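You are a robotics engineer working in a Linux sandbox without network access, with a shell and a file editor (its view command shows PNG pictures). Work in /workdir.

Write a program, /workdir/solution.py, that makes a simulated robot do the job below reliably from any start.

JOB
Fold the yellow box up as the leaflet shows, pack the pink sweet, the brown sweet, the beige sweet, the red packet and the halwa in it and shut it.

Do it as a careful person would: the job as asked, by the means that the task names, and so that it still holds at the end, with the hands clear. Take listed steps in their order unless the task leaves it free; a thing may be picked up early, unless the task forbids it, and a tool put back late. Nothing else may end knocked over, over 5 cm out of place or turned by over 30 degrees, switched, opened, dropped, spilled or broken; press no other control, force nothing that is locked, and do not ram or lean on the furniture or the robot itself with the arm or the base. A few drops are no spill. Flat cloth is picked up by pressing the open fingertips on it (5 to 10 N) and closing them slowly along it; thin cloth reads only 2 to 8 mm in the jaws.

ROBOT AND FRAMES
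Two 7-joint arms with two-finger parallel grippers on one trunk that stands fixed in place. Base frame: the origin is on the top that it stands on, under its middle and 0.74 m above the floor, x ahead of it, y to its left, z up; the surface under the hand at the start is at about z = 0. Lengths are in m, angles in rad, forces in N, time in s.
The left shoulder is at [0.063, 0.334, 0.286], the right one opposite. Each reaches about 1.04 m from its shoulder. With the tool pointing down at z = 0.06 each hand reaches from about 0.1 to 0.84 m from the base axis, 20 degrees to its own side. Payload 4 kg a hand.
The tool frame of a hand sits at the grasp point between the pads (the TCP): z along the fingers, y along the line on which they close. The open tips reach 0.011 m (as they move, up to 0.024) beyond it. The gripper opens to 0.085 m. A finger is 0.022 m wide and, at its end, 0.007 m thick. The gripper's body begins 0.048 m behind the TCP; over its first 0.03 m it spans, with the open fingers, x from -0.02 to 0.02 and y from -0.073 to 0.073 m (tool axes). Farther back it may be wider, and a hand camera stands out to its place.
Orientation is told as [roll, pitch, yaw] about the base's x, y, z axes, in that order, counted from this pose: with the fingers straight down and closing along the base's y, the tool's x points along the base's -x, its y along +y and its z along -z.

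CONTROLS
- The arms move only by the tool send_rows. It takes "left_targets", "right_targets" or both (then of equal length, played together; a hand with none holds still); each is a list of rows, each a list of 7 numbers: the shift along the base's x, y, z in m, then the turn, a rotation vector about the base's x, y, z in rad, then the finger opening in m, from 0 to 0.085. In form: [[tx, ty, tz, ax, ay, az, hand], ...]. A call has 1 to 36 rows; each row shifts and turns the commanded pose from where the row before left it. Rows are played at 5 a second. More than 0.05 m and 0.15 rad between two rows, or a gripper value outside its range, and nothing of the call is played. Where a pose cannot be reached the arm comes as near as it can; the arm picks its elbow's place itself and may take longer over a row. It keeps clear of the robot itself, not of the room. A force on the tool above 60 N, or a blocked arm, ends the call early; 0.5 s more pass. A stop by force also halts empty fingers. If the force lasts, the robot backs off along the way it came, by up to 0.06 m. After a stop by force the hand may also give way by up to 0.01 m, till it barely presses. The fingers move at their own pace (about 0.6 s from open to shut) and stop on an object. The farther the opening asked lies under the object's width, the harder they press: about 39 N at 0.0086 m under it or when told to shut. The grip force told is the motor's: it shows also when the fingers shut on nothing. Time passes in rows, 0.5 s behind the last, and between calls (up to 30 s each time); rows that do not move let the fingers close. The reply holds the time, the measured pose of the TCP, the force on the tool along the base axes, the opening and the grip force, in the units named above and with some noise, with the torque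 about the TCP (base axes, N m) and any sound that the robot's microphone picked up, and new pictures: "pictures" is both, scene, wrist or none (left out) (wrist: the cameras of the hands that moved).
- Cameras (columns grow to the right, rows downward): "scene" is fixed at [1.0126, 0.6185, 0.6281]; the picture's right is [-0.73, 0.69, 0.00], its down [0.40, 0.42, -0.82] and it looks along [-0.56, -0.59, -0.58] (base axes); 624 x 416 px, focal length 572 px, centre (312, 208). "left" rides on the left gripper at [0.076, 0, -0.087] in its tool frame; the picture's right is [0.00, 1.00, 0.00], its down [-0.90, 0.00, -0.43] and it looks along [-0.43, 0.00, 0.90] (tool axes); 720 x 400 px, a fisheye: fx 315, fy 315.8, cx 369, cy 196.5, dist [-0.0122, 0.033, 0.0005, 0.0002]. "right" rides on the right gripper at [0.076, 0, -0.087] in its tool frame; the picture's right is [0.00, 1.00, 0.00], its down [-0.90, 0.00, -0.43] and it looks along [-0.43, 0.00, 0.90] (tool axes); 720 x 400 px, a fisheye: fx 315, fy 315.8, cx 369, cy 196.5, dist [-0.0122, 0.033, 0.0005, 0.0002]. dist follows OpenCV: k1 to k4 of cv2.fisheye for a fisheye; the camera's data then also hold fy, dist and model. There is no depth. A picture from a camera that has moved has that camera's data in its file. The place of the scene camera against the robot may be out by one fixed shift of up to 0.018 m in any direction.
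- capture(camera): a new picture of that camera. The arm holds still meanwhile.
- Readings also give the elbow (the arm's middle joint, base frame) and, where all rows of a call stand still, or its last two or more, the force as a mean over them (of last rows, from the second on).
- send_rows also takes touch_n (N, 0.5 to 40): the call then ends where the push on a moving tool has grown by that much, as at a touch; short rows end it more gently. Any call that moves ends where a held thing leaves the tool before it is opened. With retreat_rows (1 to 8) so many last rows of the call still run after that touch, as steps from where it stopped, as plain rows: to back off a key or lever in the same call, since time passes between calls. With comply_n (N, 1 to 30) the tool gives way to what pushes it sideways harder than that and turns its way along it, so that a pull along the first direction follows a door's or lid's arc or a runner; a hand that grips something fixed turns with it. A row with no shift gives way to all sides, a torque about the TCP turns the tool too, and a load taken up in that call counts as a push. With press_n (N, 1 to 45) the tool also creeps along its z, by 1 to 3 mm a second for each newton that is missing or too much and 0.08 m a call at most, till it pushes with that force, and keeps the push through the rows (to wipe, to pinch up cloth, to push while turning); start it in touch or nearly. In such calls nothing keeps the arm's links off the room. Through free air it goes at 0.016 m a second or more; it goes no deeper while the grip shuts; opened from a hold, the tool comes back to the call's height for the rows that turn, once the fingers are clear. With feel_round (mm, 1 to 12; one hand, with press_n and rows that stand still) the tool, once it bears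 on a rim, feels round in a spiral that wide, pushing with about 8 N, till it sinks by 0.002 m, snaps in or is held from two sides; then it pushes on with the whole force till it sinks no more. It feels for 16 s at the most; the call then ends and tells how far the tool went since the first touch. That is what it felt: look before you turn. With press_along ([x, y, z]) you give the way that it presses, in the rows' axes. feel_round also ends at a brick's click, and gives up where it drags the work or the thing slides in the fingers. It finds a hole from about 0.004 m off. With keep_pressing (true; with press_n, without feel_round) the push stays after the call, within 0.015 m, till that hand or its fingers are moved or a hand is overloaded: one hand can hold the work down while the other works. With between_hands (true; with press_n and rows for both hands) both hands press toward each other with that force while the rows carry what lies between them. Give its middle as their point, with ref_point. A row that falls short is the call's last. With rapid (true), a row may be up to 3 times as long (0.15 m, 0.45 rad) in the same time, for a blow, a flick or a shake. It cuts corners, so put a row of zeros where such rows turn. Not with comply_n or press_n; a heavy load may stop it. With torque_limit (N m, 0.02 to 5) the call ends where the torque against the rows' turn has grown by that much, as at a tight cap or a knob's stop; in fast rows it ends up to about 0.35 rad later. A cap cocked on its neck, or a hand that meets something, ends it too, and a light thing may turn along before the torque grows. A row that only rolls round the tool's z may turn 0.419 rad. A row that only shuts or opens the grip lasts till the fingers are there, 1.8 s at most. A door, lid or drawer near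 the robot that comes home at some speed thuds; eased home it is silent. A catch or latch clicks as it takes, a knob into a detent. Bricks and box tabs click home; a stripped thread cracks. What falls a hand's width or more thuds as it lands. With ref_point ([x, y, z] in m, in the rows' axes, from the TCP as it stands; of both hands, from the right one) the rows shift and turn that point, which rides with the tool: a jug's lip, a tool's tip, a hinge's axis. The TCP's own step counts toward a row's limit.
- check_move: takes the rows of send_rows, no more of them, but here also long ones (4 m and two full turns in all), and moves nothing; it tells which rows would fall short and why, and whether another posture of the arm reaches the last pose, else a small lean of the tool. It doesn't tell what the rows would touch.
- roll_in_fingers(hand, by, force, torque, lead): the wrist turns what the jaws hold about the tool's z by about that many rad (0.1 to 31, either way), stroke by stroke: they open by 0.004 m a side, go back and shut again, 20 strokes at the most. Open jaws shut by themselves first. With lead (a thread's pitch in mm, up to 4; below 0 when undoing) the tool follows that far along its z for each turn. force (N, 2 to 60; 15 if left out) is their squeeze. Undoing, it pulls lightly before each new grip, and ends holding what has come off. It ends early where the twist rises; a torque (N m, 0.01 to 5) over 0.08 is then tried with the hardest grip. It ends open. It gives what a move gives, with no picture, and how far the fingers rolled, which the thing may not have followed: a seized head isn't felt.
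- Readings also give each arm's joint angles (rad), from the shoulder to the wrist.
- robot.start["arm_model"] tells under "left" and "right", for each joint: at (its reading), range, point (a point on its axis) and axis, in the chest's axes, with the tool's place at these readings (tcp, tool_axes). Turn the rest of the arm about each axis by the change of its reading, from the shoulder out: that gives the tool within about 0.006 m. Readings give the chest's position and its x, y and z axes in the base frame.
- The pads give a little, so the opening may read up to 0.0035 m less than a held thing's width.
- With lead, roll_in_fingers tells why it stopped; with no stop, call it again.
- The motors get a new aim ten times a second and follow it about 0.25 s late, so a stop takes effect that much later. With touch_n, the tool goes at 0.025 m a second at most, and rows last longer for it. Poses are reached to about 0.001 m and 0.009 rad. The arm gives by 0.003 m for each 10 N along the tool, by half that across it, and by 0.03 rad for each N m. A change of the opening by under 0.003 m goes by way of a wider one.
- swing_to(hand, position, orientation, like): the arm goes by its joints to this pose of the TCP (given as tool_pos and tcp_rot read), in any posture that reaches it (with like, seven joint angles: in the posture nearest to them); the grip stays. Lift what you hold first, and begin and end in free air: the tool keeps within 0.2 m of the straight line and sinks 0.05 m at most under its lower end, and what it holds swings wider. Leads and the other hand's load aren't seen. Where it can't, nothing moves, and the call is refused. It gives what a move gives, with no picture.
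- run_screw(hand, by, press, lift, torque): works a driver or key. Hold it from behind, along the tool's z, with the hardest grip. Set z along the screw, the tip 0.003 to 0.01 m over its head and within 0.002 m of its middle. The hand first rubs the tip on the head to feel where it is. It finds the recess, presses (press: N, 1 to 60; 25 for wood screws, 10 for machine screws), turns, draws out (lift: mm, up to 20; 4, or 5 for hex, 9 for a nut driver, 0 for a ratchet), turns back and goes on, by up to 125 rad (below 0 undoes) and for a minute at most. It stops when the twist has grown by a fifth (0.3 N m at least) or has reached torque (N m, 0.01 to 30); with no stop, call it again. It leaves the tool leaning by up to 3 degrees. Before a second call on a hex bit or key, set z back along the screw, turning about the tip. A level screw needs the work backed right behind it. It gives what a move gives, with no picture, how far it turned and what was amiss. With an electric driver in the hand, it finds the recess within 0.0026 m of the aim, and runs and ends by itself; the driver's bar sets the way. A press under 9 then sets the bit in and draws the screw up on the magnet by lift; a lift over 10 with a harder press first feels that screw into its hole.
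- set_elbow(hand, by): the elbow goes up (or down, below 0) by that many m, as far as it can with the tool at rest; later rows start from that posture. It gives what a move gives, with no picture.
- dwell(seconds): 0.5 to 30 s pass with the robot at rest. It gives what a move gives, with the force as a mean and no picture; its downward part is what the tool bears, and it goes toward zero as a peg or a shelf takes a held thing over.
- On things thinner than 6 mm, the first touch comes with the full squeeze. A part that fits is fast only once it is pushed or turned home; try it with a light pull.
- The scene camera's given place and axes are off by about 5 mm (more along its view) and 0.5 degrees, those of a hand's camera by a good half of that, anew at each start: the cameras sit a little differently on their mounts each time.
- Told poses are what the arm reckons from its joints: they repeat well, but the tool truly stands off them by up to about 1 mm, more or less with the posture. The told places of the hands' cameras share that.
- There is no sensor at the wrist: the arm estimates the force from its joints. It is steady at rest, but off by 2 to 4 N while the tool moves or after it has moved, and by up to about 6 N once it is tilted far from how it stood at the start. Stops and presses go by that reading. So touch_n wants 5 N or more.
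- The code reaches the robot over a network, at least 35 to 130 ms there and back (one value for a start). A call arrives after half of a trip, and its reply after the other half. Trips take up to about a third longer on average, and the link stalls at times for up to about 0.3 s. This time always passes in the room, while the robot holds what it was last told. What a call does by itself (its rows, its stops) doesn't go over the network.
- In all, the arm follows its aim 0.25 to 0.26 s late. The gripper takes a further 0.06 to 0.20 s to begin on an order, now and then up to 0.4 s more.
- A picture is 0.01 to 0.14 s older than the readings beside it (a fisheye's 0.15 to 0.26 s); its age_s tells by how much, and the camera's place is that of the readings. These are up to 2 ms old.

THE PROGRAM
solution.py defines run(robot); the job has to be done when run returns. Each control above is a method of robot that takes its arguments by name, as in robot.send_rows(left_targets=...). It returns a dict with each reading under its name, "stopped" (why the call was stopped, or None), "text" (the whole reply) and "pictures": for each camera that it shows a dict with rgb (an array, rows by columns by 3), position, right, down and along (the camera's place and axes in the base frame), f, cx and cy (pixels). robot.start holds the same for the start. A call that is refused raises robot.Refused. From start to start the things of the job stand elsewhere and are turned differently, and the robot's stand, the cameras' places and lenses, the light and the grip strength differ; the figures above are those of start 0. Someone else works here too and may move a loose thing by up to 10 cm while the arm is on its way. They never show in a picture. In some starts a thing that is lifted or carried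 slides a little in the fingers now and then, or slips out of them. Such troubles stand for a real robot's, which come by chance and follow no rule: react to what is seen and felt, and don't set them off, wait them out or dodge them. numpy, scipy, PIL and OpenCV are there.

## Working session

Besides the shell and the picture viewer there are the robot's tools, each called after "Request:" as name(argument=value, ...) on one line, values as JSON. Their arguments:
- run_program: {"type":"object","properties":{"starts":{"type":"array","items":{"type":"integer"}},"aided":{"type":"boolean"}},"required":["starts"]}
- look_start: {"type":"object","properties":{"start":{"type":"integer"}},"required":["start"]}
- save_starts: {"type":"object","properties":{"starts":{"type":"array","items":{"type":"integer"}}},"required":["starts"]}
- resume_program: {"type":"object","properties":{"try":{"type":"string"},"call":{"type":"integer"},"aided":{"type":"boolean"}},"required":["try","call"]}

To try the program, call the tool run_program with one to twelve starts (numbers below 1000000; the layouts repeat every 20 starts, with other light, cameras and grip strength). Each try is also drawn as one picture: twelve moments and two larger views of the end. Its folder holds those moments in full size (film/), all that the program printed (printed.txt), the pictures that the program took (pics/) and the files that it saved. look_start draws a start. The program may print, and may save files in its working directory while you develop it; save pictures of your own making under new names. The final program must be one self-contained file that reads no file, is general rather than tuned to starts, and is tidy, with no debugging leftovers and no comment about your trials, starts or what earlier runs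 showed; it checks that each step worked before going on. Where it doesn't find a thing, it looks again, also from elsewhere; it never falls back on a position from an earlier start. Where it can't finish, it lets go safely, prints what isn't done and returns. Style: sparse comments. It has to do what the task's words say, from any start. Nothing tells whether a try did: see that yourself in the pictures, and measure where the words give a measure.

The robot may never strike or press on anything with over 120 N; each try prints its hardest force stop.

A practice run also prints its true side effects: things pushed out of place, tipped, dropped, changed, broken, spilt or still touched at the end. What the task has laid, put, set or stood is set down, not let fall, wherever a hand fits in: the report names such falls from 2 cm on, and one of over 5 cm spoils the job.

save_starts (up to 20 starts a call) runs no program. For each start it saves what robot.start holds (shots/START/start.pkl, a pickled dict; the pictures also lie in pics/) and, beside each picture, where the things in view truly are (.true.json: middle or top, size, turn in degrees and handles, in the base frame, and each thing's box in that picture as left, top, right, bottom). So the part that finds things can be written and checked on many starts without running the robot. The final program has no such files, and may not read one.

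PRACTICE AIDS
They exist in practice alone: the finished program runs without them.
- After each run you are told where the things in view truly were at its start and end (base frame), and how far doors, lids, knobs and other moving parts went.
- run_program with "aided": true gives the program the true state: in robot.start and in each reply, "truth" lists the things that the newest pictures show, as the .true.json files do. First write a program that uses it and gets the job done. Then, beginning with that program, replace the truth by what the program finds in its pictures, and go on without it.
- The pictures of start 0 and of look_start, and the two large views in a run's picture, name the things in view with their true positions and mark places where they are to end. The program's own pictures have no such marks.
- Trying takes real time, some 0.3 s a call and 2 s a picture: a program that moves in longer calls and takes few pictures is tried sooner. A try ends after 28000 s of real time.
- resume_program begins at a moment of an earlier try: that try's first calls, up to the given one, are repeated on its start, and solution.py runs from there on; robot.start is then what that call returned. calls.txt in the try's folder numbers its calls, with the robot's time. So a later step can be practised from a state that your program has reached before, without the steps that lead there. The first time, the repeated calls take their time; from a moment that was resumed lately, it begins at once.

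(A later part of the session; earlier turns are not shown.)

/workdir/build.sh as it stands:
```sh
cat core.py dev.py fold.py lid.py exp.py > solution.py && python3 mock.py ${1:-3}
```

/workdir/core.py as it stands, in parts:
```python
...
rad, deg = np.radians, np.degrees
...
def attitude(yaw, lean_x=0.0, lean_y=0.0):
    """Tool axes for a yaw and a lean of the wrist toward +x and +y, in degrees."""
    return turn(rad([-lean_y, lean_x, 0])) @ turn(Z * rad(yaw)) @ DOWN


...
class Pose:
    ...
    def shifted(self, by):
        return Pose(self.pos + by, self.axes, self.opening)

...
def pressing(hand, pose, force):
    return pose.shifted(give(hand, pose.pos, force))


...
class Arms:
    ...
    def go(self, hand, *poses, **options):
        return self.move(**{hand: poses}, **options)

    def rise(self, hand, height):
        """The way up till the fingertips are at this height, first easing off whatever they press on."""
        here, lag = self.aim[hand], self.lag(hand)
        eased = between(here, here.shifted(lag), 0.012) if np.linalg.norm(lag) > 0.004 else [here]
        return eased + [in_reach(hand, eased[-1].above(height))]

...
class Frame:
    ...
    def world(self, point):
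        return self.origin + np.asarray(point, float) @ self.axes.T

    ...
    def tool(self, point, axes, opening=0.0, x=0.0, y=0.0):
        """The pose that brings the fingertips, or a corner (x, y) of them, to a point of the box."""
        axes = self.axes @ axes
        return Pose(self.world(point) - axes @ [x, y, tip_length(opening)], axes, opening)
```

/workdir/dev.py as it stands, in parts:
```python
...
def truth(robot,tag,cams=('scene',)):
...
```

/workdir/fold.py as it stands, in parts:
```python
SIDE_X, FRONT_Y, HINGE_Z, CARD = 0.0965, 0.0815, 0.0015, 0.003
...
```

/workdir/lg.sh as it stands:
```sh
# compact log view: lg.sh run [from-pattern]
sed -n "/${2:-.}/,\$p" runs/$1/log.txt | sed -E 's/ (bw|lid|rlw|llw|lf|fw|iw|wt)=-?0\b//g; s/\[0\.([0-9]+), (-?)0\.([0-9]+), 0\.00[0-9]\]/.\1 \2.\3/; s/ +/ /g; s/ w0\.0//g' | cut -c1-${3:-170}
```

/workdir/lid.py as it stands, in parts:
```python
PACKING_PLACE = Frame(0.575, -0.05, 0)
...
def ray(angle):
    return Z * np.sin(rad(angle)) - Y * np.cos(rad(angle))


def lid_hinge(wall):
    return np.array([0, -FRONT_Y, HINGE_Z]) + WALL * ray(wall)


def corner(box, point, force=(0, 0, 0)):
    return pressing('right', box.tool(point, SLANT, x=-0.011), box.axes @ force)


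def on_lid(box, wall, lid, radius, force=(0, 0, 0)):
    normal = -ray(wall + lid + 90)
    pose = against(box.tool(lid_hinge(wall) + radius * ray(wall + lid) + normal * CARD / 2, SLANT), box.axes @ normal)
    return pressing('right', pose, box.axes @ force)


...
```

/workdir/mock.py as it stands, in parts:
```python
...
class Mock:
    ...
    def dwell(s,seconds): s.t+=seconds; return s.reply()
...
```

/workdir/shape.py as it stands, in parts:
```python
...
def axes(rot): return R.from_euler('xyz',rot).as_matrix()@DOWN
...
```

```bash
cd /workdir && sh lg.sh 027_start11 . 300 | sed -E 's/ (lbe|rbe|lfe|rfe|ls|rs|wt|iw|fw)=[0-9]+//g; s/ (llw|rlw)=102//g'
```

```text
# start .576 -.044 -180.0 0 lf=65
 294.2 l tip[ 1 18 8] e25/1 F[-3 5 32] 
# held .576 -.044 -180.0 0 lf=65
 299.9 r tip[ 0 -139 135] e1/0 F[-1 1 -1] 
# lid up .576 -.045 -180.0 0 lf=65
 302.0 r tip[ 1 -140 8] e2/0 F[0 1 2] 
 306.8 r tip[ 0 -106 43] e1/0 F[ 0 1 -2] 
# back up .577 -.045 -180.0 0 lf=65
 313.0 r tip[ 0 -164 27] e1/0 F[ 1 2 -2] 
# rest .577 -.045 -180.0 0 lf=65
 316.1 l tip[ 1 86 48] e15/1 F[ 0 2 19] 
# held .577 -.045 -180.0 0 lf=65
 317.1 r tip[ 0 -145 20] e1/0 F[ 0 2 -1] 
 318.5 r tip[ 1 -137 36] e1/0 F[-1 1 -1] 
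# 35 35 .576 -.045 -180.0 0
 320.0 r tip[ 1 -123 50] e1/0 F[ 0 1 -2] 
# 50 42 .576 -.045 -180.0 0
 321.9 r tip[ 1 -97 60] e1/0 F[0 1 0] 
# 70 50 .576 -.045 -180.0 0
 323.7 r tip[ 1 -74 55] e1/0 F[-1 0 -1] 
# 90 55 .576 -.045 -180.0 0
 325.2 r tip[ -4 -76 39] e1/0 F[-1 1 -1] 
# firm .576 -.045 -180.0 0
 327.7 l tip[ 3 112 84] e2/0 F[ 0 -1 -1] 
# let go .576 -.045 -180.0 0
 329.3 l tip[ 3 99 80] e2/0 F[0 0 0] 
# lead .576 -.045 -180.0 0
 330.6 l tip[ 2 90 71] e2/0 F[-1 0 0] 
# lead .576 -.045 -180.0 0
 331.9 l tip[ 3 85 62] e2/0 F[-2 -1 0] 
# lead .576 -.045 -180.0 0
 333.0 l tip[ 2 81 54] e1/0 F[ 0 -1 -1] 
# lead .576 -.045 -180.0 0
 334.3 l tip[ 2 78 52] e8/0 F[ 0 0 10] 
# guide .576 -.045 -180.0 0
 336.3 r tip[ -3 -53 53] e1/0 F[ 0 0 -1] 
# down 70 .576 -.045 -180.0 0 lf=65
 338.0 r tip[ -3 -33 56] e1/0 F[-1 0 -2] 
# down 76 .576 -.045 -180.0 0 lf=65
 339.5 r tip[ -3 -17 56] e1/0 F[ 0 0 -1] 
# down 80 .576 -.045 -180.0 0
 341.6 l tip[ 3 97 57] e2/0 F[ 0 -2 0] 
# guide off .576 -.045 -180.0 0
 343.2 r tip[-1 2 56] e1/0 F[ 0 0 -1] 
# down 85 .576 -.045 -180.0 0
 345.3 r tip[-1 33 50] e1/0 F[-1 1 -1] 
# down 90 .576 -.045 -180.0 0
 346.8 r tip[-3 52 46] e2/0 F[-1 0 -2] 
# down 90 .576 -.045 -180.0 0
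 352.1 r tip[ 1 49 61] e1/0 F[-1 1 -1] 
# eased .576 -.045 -180.0 0
 353.6 l tip[ 2 141 119] e1/0 F[-1 0 0] r tip[ 1 -3 159] e2/0 F[-1 0 -3] 
# off .576 -.045 -180.0 0
# end .576 -.045 -180.0 0
```

View /workdir/runs/027_start11/film.png

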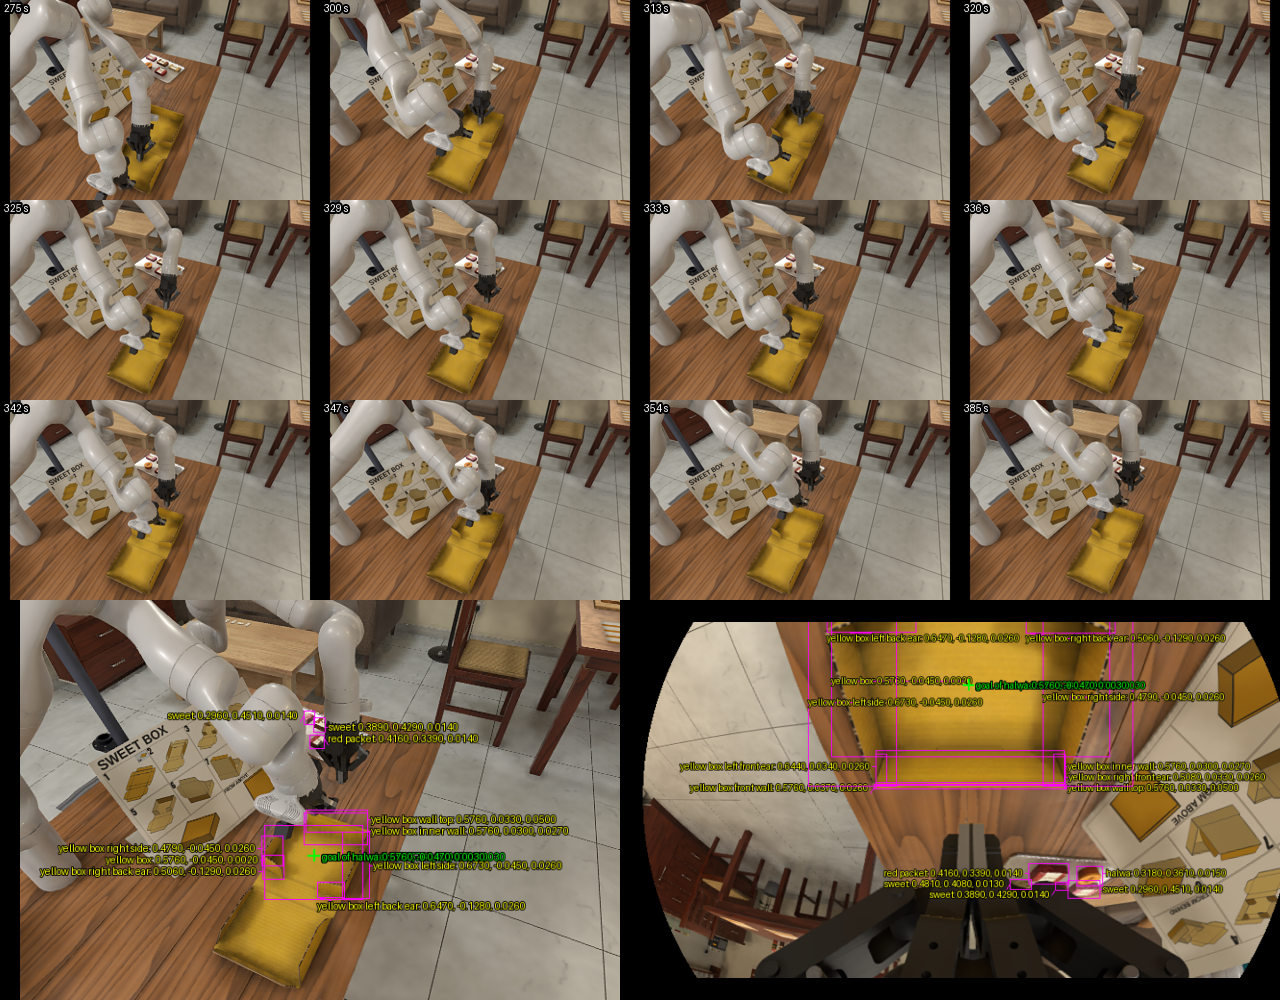

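```bash
cd /workdir && sed -n '/^def raise_back/,$p' runs/025_start11/solution.py; sed -n '/^def run/,$p' runs/026_start11/solution.py; sed -n '/^def run/,$p' runs/022_start11/solution.py; cat runs/026_start11/calls.txt | tail -12
```

```text
def run(robot):
    CUR['want']=PACKING_PLACE; arms=Arms(robot); box=truth(robot,'start'); arms.aim['right'].opening=0; arms.aim['left'].opening=0
    axes=attitude(-270)
    touch=against(box.tool([0,-0.185,CARD],attitude(-90,-8,28)),Z); arms.aim['left']=pressing('left',touch,box.axes@[0,-11,-45])
    c=Crease('right',box,(0,LID_END),-Y,TUCK,axes)
    fold_over(arms,c,103,8,5)
    box=truth(robot,'rest')
    hold(arms,'left',box,(0,0.018),attitude(-90,-8,28),[0,-7,-38]); box=truth(robot,'held')
    c=Crease('right',box,(0,-FRONT_Y-WALL),-Y,0.155,axes)
    prise(arms,c,force=10,top=42)
    box=truth(robot,'released')
    raise_back(arms,box); box=truth(robot,'rest')
    top=box.tool([0,0.087,0.0495],attitude(-90,-8,30))
    arms.go('left',*arms.over('left',top.shifted(Z*0.004),0.08),*between(top,pressing('left',top,box.axes@[0,-5,-25]),0.008)); truth(robot,'held')
    arms.go('right',on_lid(box,20,30,0.014))
    for w,l,r in ((35,35,0.012),(50,42,0.012),(70,50,0.011),(90,55,0.008)):
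        arms.go('right',on_lid(box,w,l,r,ray(w+l+90)*np.interp(w,[50,90],[0,4])),step=0.005); truth(robot,'%d %d'%(w,l))
    arms.go('right',on_lid(box,90,65,0.0,[0,8,-18]),step=0.004); truth(robot,'firm')
    G=attitude(-90,-5,6)
    face=lambda y,z: box.tool([0,y,z],G,x=-0.011)
    arms.go('left',top,top.shifted([0,0.01,0.006]),face(0.115,0.075),face(0.10,0.085),step=0.012); truth(robot,'let go',('scene','left','right'))
    for y,z in ((0.088,0.082),(0.08,0.073),(0.074,0.063),(0.07,0.055)):
        arms.go('left',face(y,z),step=0.005); truth(robot,'lead')
    arms.go('left',pressing('left',face(0.07,0.0535),box.axes@[0,-6,-12]),step=0.005); truth(robot,'guide')
    for l,r,f in ((70,0.025,12),(76,0.045,13),(80,0.06,13)):
        arms.go('right',on_lid(box,90,l,r,[0,7,-f]),step=0.005); truth(robot,'down %d'%l)
    arms.go('left',face(0.072,0.054),face(0.085,0.058),step=0.004); truth(robot,'guide off')
    for l,r,f in ((85,0.08,10),(90,0.11,10),(90,0.13,15)):
        arms.go('right',on_lid(box,90,l,r,[0,5,-f]),step=0.005); truth(robot,'down %d'%l)
    robot.dwell(seconds=3)
    arms.go('right',on_lid(box,90,90,0.13),on_lid(box,90,87,0.13),step=0.005); truth(robot,'eased')
    arms.move(right=[on_lid(box,90,70,0.14),on_lid(box,80,50,0.14)],left=[face(0.13,0.12)]); truth(robot,'off')
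    robot.dwell(seconds=30); truth(robot,'end',('scene','left','right'))
def run(robot):
    CUR['want']=PACKING_PLACE; arms=Arms(robot); box=truth(robot,'start'); arms.aim['right'].opening=0; arms.aim['left'].opening=0
    arms.go('left',arms.aim['left'].shifted(Z*0.03),arms.aim['left'].shifted(Z*0.06)); arms.resync('left')
    for side in (-1,):
        axes=attitude(-180)
        hold(arms,'left',box,(-side*0.045,-0.185),attitude(-90,-8,28),[side*11,0,-45],right=arms.rise('right',0.085)+[box.tool([0.06,-0.29,0.085],axes),box.tool([side*0.15,-0.27,0.085],axes)])
        c=Crease('right',box,(side*WING_X,-0.222),side*X,TUCK,axes)
        ok=prise(arms,c,force=15)
        box=c.box=truth(robot,'released')
        fold_over(arms,c,175,12,6)
        box=truth(robot,'rest')
    axes=attitude(-270)
    hold(arms,'left',box,(0,-0.185),attitude(-90,-8,28),[0,-11,-45],right=arms.rise('right',0.085)+[box.tool([-0.05,-0.34,0.085],attitude(-200)),box.tool([0,-0.34,0.085],axes)])
    c=Crease('right',box,(0,LID_END),-Y,TUCK,axes)
    if prise(arms,c):
        box=c.box=truth(robot,'released')
        fold_over(arms,c,175,12,6)
    box=truth(robot,'rest')
    hold(arms,'left',box,(0,0.03),attitude(-90,-8,20),[0,-4,-35]); box=truth(robot,'held')
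    c=Crease('right',box,(0,-FRONT_Y-WALL),-Y,0.155,axes)
    prise(arms,c,force=10,top=42)
    box=truth(robot,'released')
    arc=lid_arc(box,0)
    arms.go('right',arc[0].shifted(box.axes@[0,-0.035,0.015]),arc[0].shifted(box.axes@[0,-0.03,0]),*arc[:10]); truth(robot,'45')
    arms.go('right',*arc[10:19]); truth(robot,'90')
    arms.go('right',*arc[19:]); robot.dwell(seconds=4); truth(robot,'115')
    arms.go('right',*arc[:8:-1]); box=truth(robot,'rest',('scene','left','right'))
    axes=attitude(-90,-8,25)
    top=against(box.tool([0,0.087,0.0495],axes),box.axes@unit([0,0,1]))
    top=box.tool([0,0.087,0.0495],axes)
    arms.go('left',*arms.over('left',top.shifted(Z*0.004),0.08),*between(top,pressing('left',top,box.axes@[0,-3,-20]),0.008)); truth(robot,'held')
    arms.go('right',*arc[9:]); truth(robot,'115')
    at=lambda a: behind_lid(box,HINGE_Z+WALL,np.interp(a,[125,170],[0.122,0.135]),a)
    arms.go('right',*[at(a) for a in range(130,156,5)]); truth(robot,'155')
    for a in (165,172,177,180):
        arms.go('right',at(a),step=0.008); truth(robot,'%d'%a)
    for f in (8,16,25):
        arms.go('right',pressing('right',at(180),-f*Z),step=0.004); truth(robot,'press %d'%f)
    robot.dwell(seconds=3)
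    arms.go('right',at(180),at(177),step=0.005); truth(robot,'eased')
    arms.go('right',at(170),at(160),at(160).shifted([0,-0.05,0.05])); truth(robot,'off')
    arms.go('left',*arms.rise('left',0.15)); robot.dwell(seconds=10); truth(robot,'end',('scene','left','right'))
199 354.3 s capture
200 355.7 s send_rows
201 355.8 s capture
202 359.4 s dwell
203 361.0 s send_rows
204 361.1 s capture
205 362.5 s send_rows
206 362.6 s capture
207 393.2 s dwell
208 393.4 s capture
209 393.5 s capture
210 393.6 s capture
```

```bash
cd /workdir && sed -n '/^def lid_arc/,$p' runs/025_start11/solution.py; sh lg.sh 025_start11 . 300 | sed -E 's/ (lbe|rbe|lfe|rfe|ls|rs|wt|iw|fw)=[0-9]+//g; s/ (llw|rlw)=102//g' | head -70
```

```text
def lid_arc(box, first):
    return [behind_lid(box, HINGE_Z, np.interp(a, [0, 10, 115], [0.185, 0.166, 0.176]), a) for a in range(first, 116, 5)]
PACKING_PLACE = Frame(0.575, -0.05, 0)
SLANT = attitude(-270, 0, -25)
def ray(a): return Z * np.sin(rad(a)) - Y * np.cos(rad(a))
def lid_hinge(wall): return np.array([0, -FRONT_Y, HINGE_Z]) + WALL * ray(wall)
def corner(box, point, force=(0,0,0)):
    return pressing('right', box.tool(point, SLANT, x=-0.011), box.axes @ force)
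def on_lid(box, wall, lid, radius):
    normal = -ray(wall + lid + 90)
    return against(box.tool(lid_hinge(wall) + radius * ray(wall + lid) + normal * CARD / 2, SLANT), box.axes @ normal)
def run(robot):
    CUR['want']=PACKING_PLACE; arms=Arms(robot); box=truth(robot,'start'); arms.aim['right'].opening=0; arms.aim['left'].opening=0
    touch=against(box.tool([0,0.03,CARD],attitude(-90,-8,20)),Z); arms.aim['left']=pressing('left',touch,box.axes@[0,-4,-35])
    h=lid_hinge(0)
    arms.go('right',corner(box,[0,-0.3,0.11]),corner(box,[0,-0.3,0.015]),*[corner(box,h+0.138*ray(a)) for a in range(6,91,6)]); truth(robot,'lid up')
    arms.go('right',corner(box,h+[0,-0.002,0.02]),corner(box,h+[0,-0.002,0.009]),step=0.02); truth(robot,'root')
    def at(b,f): return corner(box,lid_hinge(b)+[0,-0.0015,np.interp(b,[35,65],[0.009,-0.008])],-f*ray(b)+3*ray(b+90)*min(1,b/10))
    arms.go('right',at(0,5),at(0,10),at(0,14),at(0,14)); truth(robot,'pushed')
    for bs in ((4,8,12,16,20),(25,30,35,40),(45,50,55,60),(66,72,78,84,90)):
        arms.go('right',*[at(b,np.interp(b,[30,60],[14,0])) for b in bs]); truth(robot,'b%d'%bs[-1])
    robot.dwell(seconds=5); truth(robot,'dwelt')
    arms.go('right',*[at(b,0) for b in (80,65,50)],at(50,0).shifted([0,-0.04,0])); box=truth(robot,'rest',('scene','left','right'))
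    axes=attitude(-90,-8,25)
    top=box.tool([0,0.087,0.0495],axes)
    arms.go('left',*arms.over('left',top.shifted(Z*0.004),0.08),*between(top,pressing('left',top,box.axes@[0,-4,-25]),0.008)); truth(robot,'held')
    arms.go('right',on_lid(box,35,35,0.012))
    for w,l,r in ((50,42,0.012),(70,52,0.012),(90,60,0.014),(92,70,0.022),(92,80,0.03),(92,86,0.036),(92,90,0.042)):
        arms.go('right',pressing('right',on_lid(box,w,l,r),box.axes@ray(w+l+90)*np.interp(w,[50,90],[0,6])),step=0.004); truth(robot,'%d %d'%(w,l))
    for r,f in ((0.07,8),(0.11,8),(0.145,8),(0.145,20)):
        arms.go('right',pressing('right',on_lid(box,90,90,r),box.axes@[0,3,-f]),step=0.006); truth(robot,'press %.3f %d'%(r,f))
    robot.dwell(seconds=3)
    arms.go('right',on_lid(box,90,90,0.145),on_lid(box,90,87,0.145),step=0.005); truth(robot,'eased')
    arms.go('right',on_lid(box,90,70,0.14),on_lid(box,80,50,0.14),on_lid(box,50,40,0.14)); truth(robot,'off')
    arms.go('left',*arms.rise('left',0.15)); robot.dwell(seconds=5); truth(robot,'end',('scene','left','right'))
# start .576 -.044 -180.0 0 lid=10 lf=102
 310.1 r tip[ 0 -139 134] e1/0 F[-2 -1 -1] 
# lid up .576 -.044 -180.0 0 lid=78 lf=102
 312.2 r tip[ -1 -142 5] e1/0 F[-1 -3 1] 
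# root .577 -.044 -180.0 0 bw=3 lid=83
 313.7 r tip[ -2 -141 5] e13/1 F[ -1 -17 1] 
# pushed .577 -.044 -180.0 0 bw=3 lid=85
 315.4 r tip[ -1 -136 20] e10/1 F[ -1 -14 0] 
# b20 .577 -.044 -180.0 0 bw=22 lid=85
 317.0 r tip[ -2 -129 32] e7/1 F[ -2 -10 2] 
# b40 .577 -.044 -180.0 0 bw=35 lid=78
 318.5 r tip[ -1 -124 37] e9/1 F[ -7 -13 8] 
# b60 .577 -.044 -180.0 0 bw=44 lid=73
 320.2 r tip[ 1 -91 45] e8/1 F[-2 -4 12] 
# b90 .577 -.044 -180.0 0 bw=90 lid=35 lf=118
# dwelt .577 -.044 -180.0 0 bw=90 lid=35 lf=118
 327.6 r tip[ -1 -161 35] e1/0 F[-1 0 -1] 
# rest .577 -.044 -180.0 0 bw=48 lid=43 lf=103
 330.8 l tip[ 0 87 48] e16/1 F[-2 1 22] 
# held .578 -.044 -180.0 0 bw=48 lid=43
 331.7 r tip[ -1 -136 35] e1/0 F[-1 1 0] 
 333.3 r tip[ -1 -122 49] e2/0 F[2 0 0] 
# 50 42 .578 -.044 -180.0 0 bw=50 lid=43 lf=102
 336.4 r tip[ -3 -96 60] e1/0 F[ 0 -1 -1] 
# 70 52 .578 -.044 -180.0 0 bw=73 lid=50 lf=102
 338.5 r tip[ -3 -70 56] e2/0 F[ 0 -4 2] 
# 90 60 .578 -.044 -180.0 0 bw=90 lid=65
 339.8 r tip[ -1 -62 58] e4/1 F[ 0 -5 4] 
# 92 70 .578 -.044 -180.0 0 bw=91 lid=75
 341.1 r tip[ -1 -54 58] e5/0 F[-2 -6 5] 
# 92 80 .578 -.044 -180.0 0 bw=91 lid=82
 342.2 r tip[ -1 -46 56] e4/0 F[-2 -3 5] 
# 92 86 .578 -.044 -180.0 0 bw=90 lid=89
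 343.4 r tip[ -1 -40 54] e5/0 F[-1 -3 7] 
# 92 90 .578 -.044 -180.0 0 bw=91 lid=92
 345.1 r tip[-4 -9 53] e2/0 F[-1 -1 3] 
# press 0.070 8 .578 -.044 -180.0 0 bw=90 lid=92
 347.2 r tip[-5 30 50] e2/0 F[ 0 -2 1] 
# press 0.110 8 .578 -.044 -180.0 0 bw=90 lid=92
 349.9 r tip[-4 65 51] e1/0 F[ 0 0 -1] 
# press 0.145 8 .578 -.044 -180.0 0 bw=90 lid=92
 351.0 r tip[-4 64 49] e6/0 F[1 1 5] 
# press 0.145 20 .578 -.044 -180.0 0 bw=90 lid=93
 357.1 r tip[-2 63 62] e1/0 F[ 1 1 -2] 
# eased .578 -.044 -180.0 0 bw=88 lid=89
 359.4 r tip[ -3 -123 178] e2/0 F[-1 1 -2] 
# off .578 -.044 -180.0 0 bw=52 lid=57 lf=102
 361.3 l tip[ 0 87 151] e1/0 F[-1 -2 -2] 
# end .578 -.044 -180.0 0 bw=52 lid=57 lf=102
```

View /workdir/start0/pics/000_scene.png

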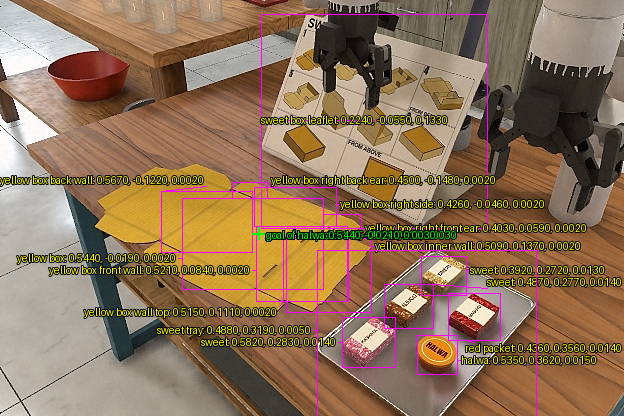

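```bash
cd /workdir && python3 - <<'E'
s=open('lid.py').read()
i=s.index('def raise_back')
s=s[:i]+'''def lift_lid(arms, box, flap=65):
    """Takes the standing flap between the fingers and swings the lid up by it."""
    def pinch(lid, opening):
        point = lid_hinge(0) + LID * ray(lid) + 0.033 * ray(lid + flap)
        return Pose(box.world(point), box.axes @ attitude(-180, 0, lid + flap - 90), opening)
    arms.go('right', *arms.rise('right', 0.07), pinch(0, 0.04).shifted(box.axes @ ray(flap) * 0.04), pinch(0, 0.04), pinch(0, 0.04), pinch(0, 0))
    truth(arms.robot, 'pinched')
    arms.go('right', *[pinch(a, 0) for a in range(4, 53, 4)])
    truth(arms.robot, 'lifted')
    arms.go('right', pinch(40, 0), pinch(28, 0), pinch(24, 0.04), pinch(24, 0.04), pinch(24, 0.04).shifted(box.axes @ ray(24 + flap) * 0.04))
    truth(arms.robot, 'let go')


def raise_back(arms, box):
    def at(wall, force):
        point = lid_hinge(wall) + [0, -0.0015, np.interp(wall, [30, 60], [0.009, 0.003])]
        return corner(box, point, -force * ray(wall) + min(3, wall / 3) * ray(wall + 90))
    hinge = lid_hinge(0)
    arms.go('right', corner(box, [0, -0.32, 0.13]), corner(box, [0, -0.32, 0.015]),
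            *[corner(box, hinge + 0.138 * ray(a)) for a in range(6, 91, 6)])
    truth(arms.robot, 'lid up')
    arms.go('right', corner(box, hinge + [0, -0.002, 0.02]), at(0, 0), step=0.02)
    arms.go('right', at(0, 5), at(0, 10), at(0, 13), at(0, 13), *[at(b, np.interp(b, [25, 65], [13, 3])) for b in range(4, 69, 4)])
    arms.robot.dwell(seconds=4)
    truth(arms.robot, 'back up')
    arms.go('right', *[at(b, 0) for b in (55, 40, 25)], at(25, 0).shifted(box.axes @ [0, -0.03, 0]))
'''
s=s.replace("SLANT = ","LID = 0.1537\nSLANT = ")
open('lid.py','w').write(s)
s=open('exp.py').read()
s=s.replace("    raise_back(arms,box)","    lift_lid(arms,box); raise_back(arms,box)")
open('exp.py','w').write(s)
E
sh build.sh 11 2>&1 | tail -20
```

```text
ok: t=136 calls=37 pics=0
```

Request:
resume_program(try="026_start11", call=144, aided=true)

```text
start 11: the program ran to its end; ended at 398 s after 67 calls; force stops 0; side effects: sweet box lid is still touched; picture: runs/028_start11/film.png
truly, at the start (base frame, m): yellow box middle [0.6, 0.009, 0.002], turned 149.0 degrees; sweet middle [0.296, 0.451, 0.014], turned -13.0 degrees; yellow box inside top [0.599, 0.007, 0.003], turned 149.0 degrees; sweet middle [0.389, 0.429, 0.014], turned -13.0 degrees; sweet middle [0.481, 0.408, 0.013], turned -13.0 degrees; red packet middle [0.416, 0.339, 0.014], turned -13.0 degrees; halwa middle [0.318, 0.361, 0.015], turned -103.0 degrees; sweet box leaflet middle [0.263, -0.007, 0.133], turned 78.0 degrees; sweet tray middle [0.376, 0.389, 0.005], turned -103.0 degrees; yellow box right back ear middle [0.442, -0.018, 0.002], turned to 0.0 degrees (shut 90.0, open 0.0); yellow box right side middle [0.497, 0.072, 0.002], turned to 0.0 degrees (shut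 90.0, open 0.0); yellow box right lid wing middle [0.396, -0.112, 0.002], turned to 0.0 degrees (shut 90.0, open 0.0); yellow box right front ear middle [0.553, 0.163, 0.002], turned to -0.0 degrees (shut 90.0, open 0.0); yellow box back wall middle [0.545, -0.082, 0.002], turned to -0.0 degrees (shut 90.0, open 0.0); yellow box lid middle [0.492, -0.167, 0.002], turned to 0.0 degrees (shut 90.0, open 0.0); yellow box front wall middle [0.655, 0.099, 0.002], turned to -0.0 degrees (shut 90.0, open 0.0)
truly, at the end (base frame, m): yellow box middle [0.573, 0.006, 0.002], turned 178.0 degrees; sweet middle [0.296, 0.451, 0.014], turned -13.0 degrees; sweet middle [0.389, 0.429, 0.014], turned -13.0 degrees; red packet middle [0.416, 0.339, 0.014], turned -13.0 degrees; yellow box lid flap middle [0.572, -0.009, 0.18], turned to 66.1 degrees (shut 90.0, open 0.0); yellow box lid middle [0.571, -0.063, 0.113], turned to 53.9 degrees (shut 90.0, open 0.0); yellow box wall top middle [0.576, 0.085, 0.05], turned to 79.8 degrees (shut 90.0, open 0.0); yellow box left lid wing middle [0.659, -0.048, 0.107], turned to 101.6 degrees (shut 90.0, open 0.0); yellow box inner wall middle [0.575, 0.081, 0.027], turned to 99.2 degrees (shut 90.0, open 0.0); yellow box front wall middle [0.576, 0.088, 0.026], turned to 89.5 degrees (shut 90.0, open 0.0); yellow box right lid wing middle [0.483, -0.042, 0.107], turned to 101.6 degrees (shut 90.0, open 0.0); yellow box back wall middle [0.57, -0.086, 0.023], turned to 62.6 degrees (shut 90.0, open 0.0); yellow box left back ear middle [0.64, -0.075, 0.026], turned to 87.2 degrees (shut 90.0, open 0.0); yellow box left side middle [0.67, 0.003, 0.026], turned to 88.7 degrees (shut 90.0, open 0.0); yellow box right side middle [0.476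, 0.01, 0.026], turned to 88.7 degrees (shut 90.0, open 0.0); sweet box leaflet middle [0.263, -0.007, 0.133], turned 78.0 degrees
truly, parts that move: yellow box right back ear turns from 90 (shut) to 0 (open) degrees: 0 at the start, 0 to 89.2 on the way, 89.1 at the end; yellow box right side turns from 90 (shut) to 0 (open) degrees: 0 at the start, 0 to 88.8 on the way, 88.7 at the end; yellow box right lid wing turns from 90 (shut) to 0 (open) degrees: 0 at the start, 0 to 101.9 on the way, 101.6 at the end; yellow box right front ear turns from 90 (shut) to 0 (open) degrees: -0 at the start, -0 to -0 on the way, -0 at the end; yellow box back wall turns from 90 (shut) to 0 (open) degrees: -0 at the start, -0.1 to 91.1 on the way, 62.6 at the end; yellow box lid turns from 90 (shut) to 0 (open) degrees: 0 at the start, -0.1 to 82.3 on the way, 53.9 at the end; yellow box front wall turns from 90 (shut) to 0 (open) degrees: -0 at the start, -0 to 90.6 on the way, 89.5 at the end; yellow box lid flap turns from 90 (shut) to 0 (open) degrees: 65 at the start, 64.2 to 112 on the way, 66.1 at the end
```

```bash
cd /workdir && sh lg.sh 028_start11 . 300 | sed -E 's/ (lbe|rbe|lfe|rfe|ls|rs|wt|iw|fw)=[0-9]+//g; s/ (llw|rlw)=102//g'
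```

```text
# start .576 -.044 -180.0 0 lf=65
 294.2 l tip[ 1 18 8] e25/1 F[-3 5 32] 
# held .576 -.044 -180.0 0 lf=65
 299.6 r tip[ 0 -287 10] e1/0 F[-1 1 0] w2.9 
# pinched .576 -.045 -180.0 0 lf=65
 302.9 r tip[ 0 -222 133] e4/0 F[-2 -5 1] w3.2 
# lifted .577 -.045 -180.0 0 bw=5 lid=45 lf=67
 305.5 r tip[ -1 -270 115] e1/0 F[0 0 0] w40.0 
# let go .577 -.045 -180.0 0 lid=15 lf=65
 312.6 r tip[ -1 -139 136] e1/0 F[ 0 0 -2] 
# lid up .577 -.045 -180.0 0 bw=13 lid=78 lf=65
 314.8 r tip[ -1 -141 6] e1/0 F[ 0 0 -1] 
 319.6 r tip[ -1 -110 47] e5/0 F[-3 -5 4] 
# back up .577 -.045 -180.0 0 bw=63 lid=60 lf=64
 325.8 r tip[ -1 -165 29] e1/0 F[ 0 0 -2] 
# rest .577 -.045 -180.0 0 bw=30 lid=42 lf=64
 328.9 l tip[ 0 86 48] e15/2 F[-2 2 20] 
# held .577 -.045 -180.0 0 bw=30 lid=43 lf=64
 329.9 r tip[ 0 -146 21] e1/0 F[-1 0 -1] 
 331.3 r tip[ 1 -137 37] e1/0 F[-1 0 -1] 
# 35 35 .577 -.045 -180.0 0 bw=34 lid=50 lf=64
 332.8 r tip[ 0 -123 51] e0/0 F[ 0 0 -1] 
# 50 42 .577 -.045 -180.0 0 bw=47 lid=50 lf=64
 334.8 r tip[ 0 -97 61] e2/0 F[ 0 -2 -1] 
# 70 50 .577 -.045 -180.0 0 bw=68 lid=58 lf=64
 336.6 r tip[ -1 -75 57] e2/0 F[-1 0 2] 
# 90 55 .577 -.045 -180.0 0 bw=85 lid=68 lf=64
 338.1 r tip[ -1 -75 55] e16/1 F[-2 -1 22] 
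# firm .577 -.045 -180.0 0 bw=85 lid=71 lf=64
 340.6 l tip[ 2 111 84] e2/0 F[ 0 0 -2] 
# let go .577 -.045 -180.0 0 bw=85 lid=71 lf=64
 342.2 l tip[ 1 99 80] e2/0 F[-1 -1 0] 
# lead .577 -.044 -180.0 0 bw=85 lid=71 lf=64
 343.5 l tip[ 2 90 71] e2/0 F[-1 0 -1] 
# lead .577 -.044 -180.0 0 bw=85 lid=71 lf=73
 344.8 l tip[ 2 85 62] e2/0 F[0 2 0] 
# lead .577 -.044 -180.0 0 bw=85 lid=71 lf=81
 345.9 l tip[ 2 80 54] e2/0 F[-2 1 0] 
# lead .577 -.044 -180.0 0 bw=85 lid=71 lf=88
 347.2 l tip[ 2 78 52] e9/0 F[ 0 3 10] 
# guide .577 -.044 -180.0 0 bw=85 lid=71 lf=91
 349.2 r tip[ -1 -64 58] e10/1 F[ -1 -13 8] 
# down 70 .577 -.042 -180.0 0 bw=91 lid=65 lf=101
 350.9 r tip[ 0 -47 62] e12/1 F[ 0 -14 9] 
# down 76 .577 -.034 -180.0 0 bw=91 lid=66 lf=109
 352.4 r tip[ 2 -43 65] e17/1 F[ -2 -19 14] 
# down 80 .577 -.034 -180.0 0 bw=91 lid=68 lf=111
 354.6 l tip[ 1 87 56] e3/0 F[ 1 2 -2] 
# guide off .575 -.022 -180.0 0 bw=90 lid=74 lf=111
 356.1 r tip[ 3 -33 64] e14/1 F[ -1 -14 12] 
# down 85 .577 -.016 180.0 0 bw=91 lid=74 lf=112
 358.2 r tip[ 6 -17 66] e27/2 F[ -4 -28 27] 
# down 90 .579 -.008 -180.0 0 bw=91 lid=75 lf=111
 359.7 r tip[ 7 -13 68] e37/3 F[ -5 -36 34] 
# down 90 .58 -.004 -179.0 0 bw=91 lid=75 lf=111
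 365.0 r tip[ 5 -6 73] e18/1 F[ 2 -17 16] 
# eased .579 -.003 -179.0 0 bw=86 lid=79 lf=111
 366.6 l tip[ 1 99 119] e1/0 F[-1 -2 -1] r tip[ -4 -45 161] e1/0 F[-1 1 -2] 
# off .573 .006 178.0 0 bw=63 lid=54 lf=66
# end .573 .006 178.0 0 bw=63 lid=54 lf=66
```

```bash
cd /workdir && grep -n "send_rows" runs/028_start11/calls.txt | sed -n '1,200p' | awk '$2>330 && $2<345'
cat >> lid.py <<'E'


def fork(box, inner, outer, force=(0, 0, 0)):
    """The open left fingers with their tips at two points of the box's middle plane."""
    _, dy, dz = np.subtract(outer, inner)
    opening = np.hypot(dy, dz)
    pose = box.tool(inner, attitude(-180, 0, deg(np.arctan2(-dz, dy))), opening, y=opening / 2)
    return pressing('left', pose, box.axes @ force)


def tuck(box, wall, slope, flap, clear=0.0, force=(0, 0, 0)):
    end = lid_hinge(wall) + LID * ray(slope)
    inner = end - 0.022 * ray(slope) - (CARD / 2 + clear) * ray(slope + 90)
    outer = end + 0.022 * ray(slope + flap) - (CARD / 2 + clear) * ray(slope + flap + 90)
    return fork(box, inner, outer, force)
E
cat > exp.py <<'E'
def run(robot):
    CUR['want']=PACKING_PLACE; arms=Arms(robot); box=truth(robot,'start'); arms.aim['right'].opening=0; arms.aim['left'].opening=0
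    top=box.tool([0,0.087,0.0495],attitude(-90,-8,30))
    arms.aim['left']=pressing('left',top,box.axes@[0,-5,-25]); arms.aim['right']=on_lid(box,90,65,0.0,[0,8,-18])
    arms.go('left',top,top.shifted([0,0.01,0.006]),top.shifted([0,0.04,0.02]),step=0.012)
    first=tuck(box,85,156,65,0.012)
    arms.go('left',first.shifted([0,0.07,0.02]),first.shifted([0,0.005,0.02]),first); truth(robot,'over',('scene','left','right'))
    for w,s,f,c,n in ((85,156,65,0,0),(86,158,85,0,2),(87,160,106,0,4),(88,164,106,0,4),(88,168,106,0,4)):
        arms.go('left',tuck(box,w,s,f,c,[0,-n,-2]),step=0.004); truth(robot,'tuck %d %d'%(s,f))
    def flat(s,lean,w,f):
        inner=lid_hinge(89)+(LID-0.022)*ray(s)-CARD/2*ray(s+90)
        return fork(box,inner,inner+w*ray(180+lean),[0,0,-f])
    arms.go('left',flat(169,25,0.034,3),flat(170,5,0.034,3),step=0.004); truth(robot,'rolled')
    arms.go('left',flat(174,0,0.034,4),step=0.004); truth(robot,'174')
    arms.go('left',flat(178,0,0.02,4),step=0.004); truth(robot,'178')
    arms.go('left',flat(180,0,1e-4,6),step=0.004); truth(robot,'180')
    arms.go('left',flat(180,0,1e-4,12),step=0.003); truth(robot,'press')
    robot.dwell(seconds=3)
    arms.go('right',*arms.rise('right',0.12)); truth(robot,'right off')
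    arms.go('left',flat(180,0,1e-4,0),flat(177,0,1e-4,0),step=0.004); truth(robot,'eased')
    arms.go('left',flat(160,0,1e-4,0),flat(160,0,1e-4,0).shifted([0,0.08,0.05])); truth(robot,'off')
    robot.dwell(seconds=30); truth(robot,'end',('scene','left','right'))
E
sh build.sh 11 2>&1 | tail
```

```text
165:165 331.3 s send_rows
167:167 332.8 s send_rows
169:169 334.8 s send_rows
171:171 336.6 s send_rows
173:173 338.1 s send_rows
175:175 340.6 s send_rows
179:179 342.2 s send_rows
181:181 343.5 s send_rows
183:183 344.8 s send_rows
ok: t=61 calls=17 pics=0
```

Request:
resume_program(try="028_start11", call=174, aided=true)

```text
start 11: the program ran to its end; ended at 400 s after 37 calls; force stops 0; side effects: none; picture: runs/029_start11/film.png
truly, at the start (base frame, m): yellow box middle [0.6, 0.009, 0.002], turned 149.0 degrees; sweet middle [0.296, 0.451, 0.014], turned -13.0 degrees; yellow box inside top [0.599, 0.007, 0.003], turned 149.0 degrees; sweet middle [0.389, 0.429, 0.014], turned -13.0 degrees; sweet middle [0.481, 0.408, 0.013], turned -13.0 degrees; red packet middle [0.416, 0.339, 0.014], turned -13.0 degrees; halwa middle [0.318, 0.361, 0.015], turned -103.0 degrees; sweet box leaflet middle [0.263, -0.007, 0.133], turned 78.0 degrees; sweet tray middle [0.376, 0.389, 0.005], turned -103.0 degrees; yellow box right back ear middle [0.442, -0.018, 0.002], turned to 0.0 degrees (shut 90.0, open 0.0); yellow box right side middle [0.497, 0.072, 0.002], turned to 0.0 degrees (shut 90.0, open 0.0); yellow box right lid wing middle [0.396, -0.112, 0.002], turned to 0.0 degrees (shut 90.0, open 0.0); yellow box right front ear middle [0.553, 0.163, 0.002], turned to -0.0 degrees (shut 90.0, open 0.0); yellow box back wall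 middle [0.545, -0.082, 0.002], turned to -0.0 degrees (shut 90.0, open 0.0); yellow box lid middle [0.492, -0.167, 0.002], turned to 0.0 degrees (shut 90.0, open 0.0); yellow box front wall middle [0.655, 0.099, 0.002], turned to -0.0 degrees (shut 90.0, open 0.0)
truly, at the end (base frame, m): sweet middle [0.296, 0.451, 0.014], turned -13.0 degrees; yellow box inside top [0.577, -0.047, 0.003], turned -180.0 degrees; sweet middle [0.389, 0.429, 0.014], turned -13.0 degrees; sweet middle [0.481, 0.408, 0.013], turned -13.0 degrees; red packet middle [0.416, 0.339, 0.014], turned -13.0 degrees; halwa middle [0.318, 0.361, 0.015], turned -103.0 degrees; yellow box back wall middle [0.577, -0.128, 0.026], turned to 87.6 degrees (shut 90.0, open 0.0); yellow box lid middle [0.577, -0.052, 0.046], turned to 94.9 degrees (shut 90.0, open 0.0); yellow box wall top middle [0.576, 0.033, 0.05], turned to 75.6 degrees (shut 90.0, open 0.0); yellow box left back ear middle [0.647, -0.123, 0.026], turned to 89.4 degrees (shut 90.0, open 0.0); yellow box front wall middle [0.576, 0.036, 0.026], turned to 89.6 degrees (shut 90.0, open 0.0); yellow box inner wall middle [0.576, 0.029, 0.028], turned to 103.3 degrees (shut 90.0, open 0.0); yellow box lid flap middle [0.576, 0.025, 0.023], turned to 84.9 degrees (shut 90.0, open 0.0); yellow box left lid wing middle [0.665, -0.049, 0.028], turned to 100.7 degrees (shut 90.0, open 0.0); yellow box right side middle [0.48, -0.046, 0.026], turned to 89.7 degrees (shut 90.0, open 0.0); yellow box left side middle [0.673, -0.045, 0.026], turned to 89.7 degrees (shut 90.0, open 0.0)
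truly, parts that move: yellow box right back ear turns from 90 (shut) to 0 (open) degrees: 0 at the start, 0 to 89.2 on the way, 89.1 at the end; yellow box right side turns from 90 (shut) to 0 (open) degrees: 0 at the start, 0 to 89.7 on the way, 89.7 at the end; yellow box right lid wing turns from 90 (shut) to 0 (open) degrees: 0 at the start, 0 to 101.9 on the way, 100.7 at the end; yellow box right front ear turns from 90 (shut) to 0 (open) degrees: -0 at the start, -0 to -0 on the way, -0 at the end; yellow box back wall turns from 90 (shut) to 0 (open) degrees: -0 at the start, -0.1 to 87.6 on the way, 87.6 at the end; yellow box lid turns from 90 (shut) to 0 (open) degrees: 0 at the start, -0.1 to 94.9 on the way, 94.9 at the end; yellow box front wall turns from 90 (shut) to 0 (open) degrees: -0 at the start, -0 to 89.6 on the way, 89.6 at the end; yellow box lid flap turns from 90 (shut) to 0 (open) degrees: 65 at the start, 64.2 to 101.6 on the way, 84.9 at the end
```

```bash
cd /workdir && sh lg.sh 029_start11 . 300 | sed -E 's/ (lbe|rbe|lfe|rfe|ls|rs|wt|iw|fw)=[0-9]+//g; s/ (llw|rlw)=102//g'
```

```text
# start .577 -.045 -180.0 0 bw=85 lid=71 lf=64
 340.1 l tip[ 2 127 70] e2/0 F[-1 -2 -2] 
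 344.1 l tip[ 1 54 112] e1/0 F[ 0 -1 -3] w51.5 
# over .577 -.044 -180.0 0 bw=85 lid=71 lf=64
 345.7 l tip[ 1 52 100] e2/0 F[0 0 1] w38.7 
# tuck 156 65 .577 -.044 -180.0 0 bw=85 lid=72 lf=64
 347.8 l tip[ 1 50 93] e1/0 F[0 1 1] w35.2 
# tuck 158 85 .577 -.044 -180.0 0 bw=85 lid=74 lf=83
 349.4 l tip[ 0 48 87] e1/0 F[1 1 0] w29.6 
# tuck 160 106 .577 -.045 -179.0 2 bw=86 llw=101 lid=78 lf=102 rlw=101
 350.7 l tip[ 1 52 78] e1/0 F[0 0 1] w29.6 
# tuck 164 106 .577 -.045 -179.0 2 bw=86 llw=101 lid=81 lf=101 rlw=101
 352.0 l tip[ 1 54 68] e2/0 F[-2 1 0] w30.1 
# tuck 168 106 .577 -.045 -179.0 1 bw=86 llw=101 lid=84 lf=101 rlw=101
 354.2 l tip[ 1 64 70] e1/0 F[-2 -1 -1] w33.9 
# rolled .577 -.045 -179.0 0 bw=87 llw=101 lid=85 lf=91 rlw=101
 355.5 l tip[ 1 66 62] e0/0 F[1 0 0] w33.9 
# 174 .577 -.045 -179.0 0 bw=87 llw=101 lid=88 lf=90 rlw=101
 356.8 l tip[ 1 60 53] e1/0 F[0 1 2] w20.0 
# 178 .577 -.045 -180.0 0 bw=87 llw=101 lid=92 lf=88 rlw=101
 358.1 l tip[ 0 50 47] e1/0 F[0 2 1] 
# 180 .577 -.045 -180.0 0 bw=88 llw=101 lid=94 lf=86 rlw=101
 359.2 l tip[-1 50 45] e3/0 F[0 2 5] 
# press .577 -.045 -180.0 0 bw=88 llw=101 lid=95 lf=85 rlw=101
 364.4 r tip[ -2 -73 121] e1/0 F[ 0 1 -2] 
# right off .577 -.045 -180.0 0 bw=88 llw=101 lid=95 lf=85 rlw=101
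 366.8 l tip[ 1 49 58] e1/0 F[-1 -1 -3] 
# eased .577 -.045 -180.0 0 bw=88 llw=101 lid=95 lf=85 rlw=101
 368.5 l tip[ 1 121 146] e1/0 F[ 1 0 -2] 
# off .577 -.045 -180.0 0 bw=88 llw=101 lid=95 lf=85 rlw=101
# end .577 -.045 -180.0 0 bw=88 llw=101 lid=95 lf=85 rlw=101
```

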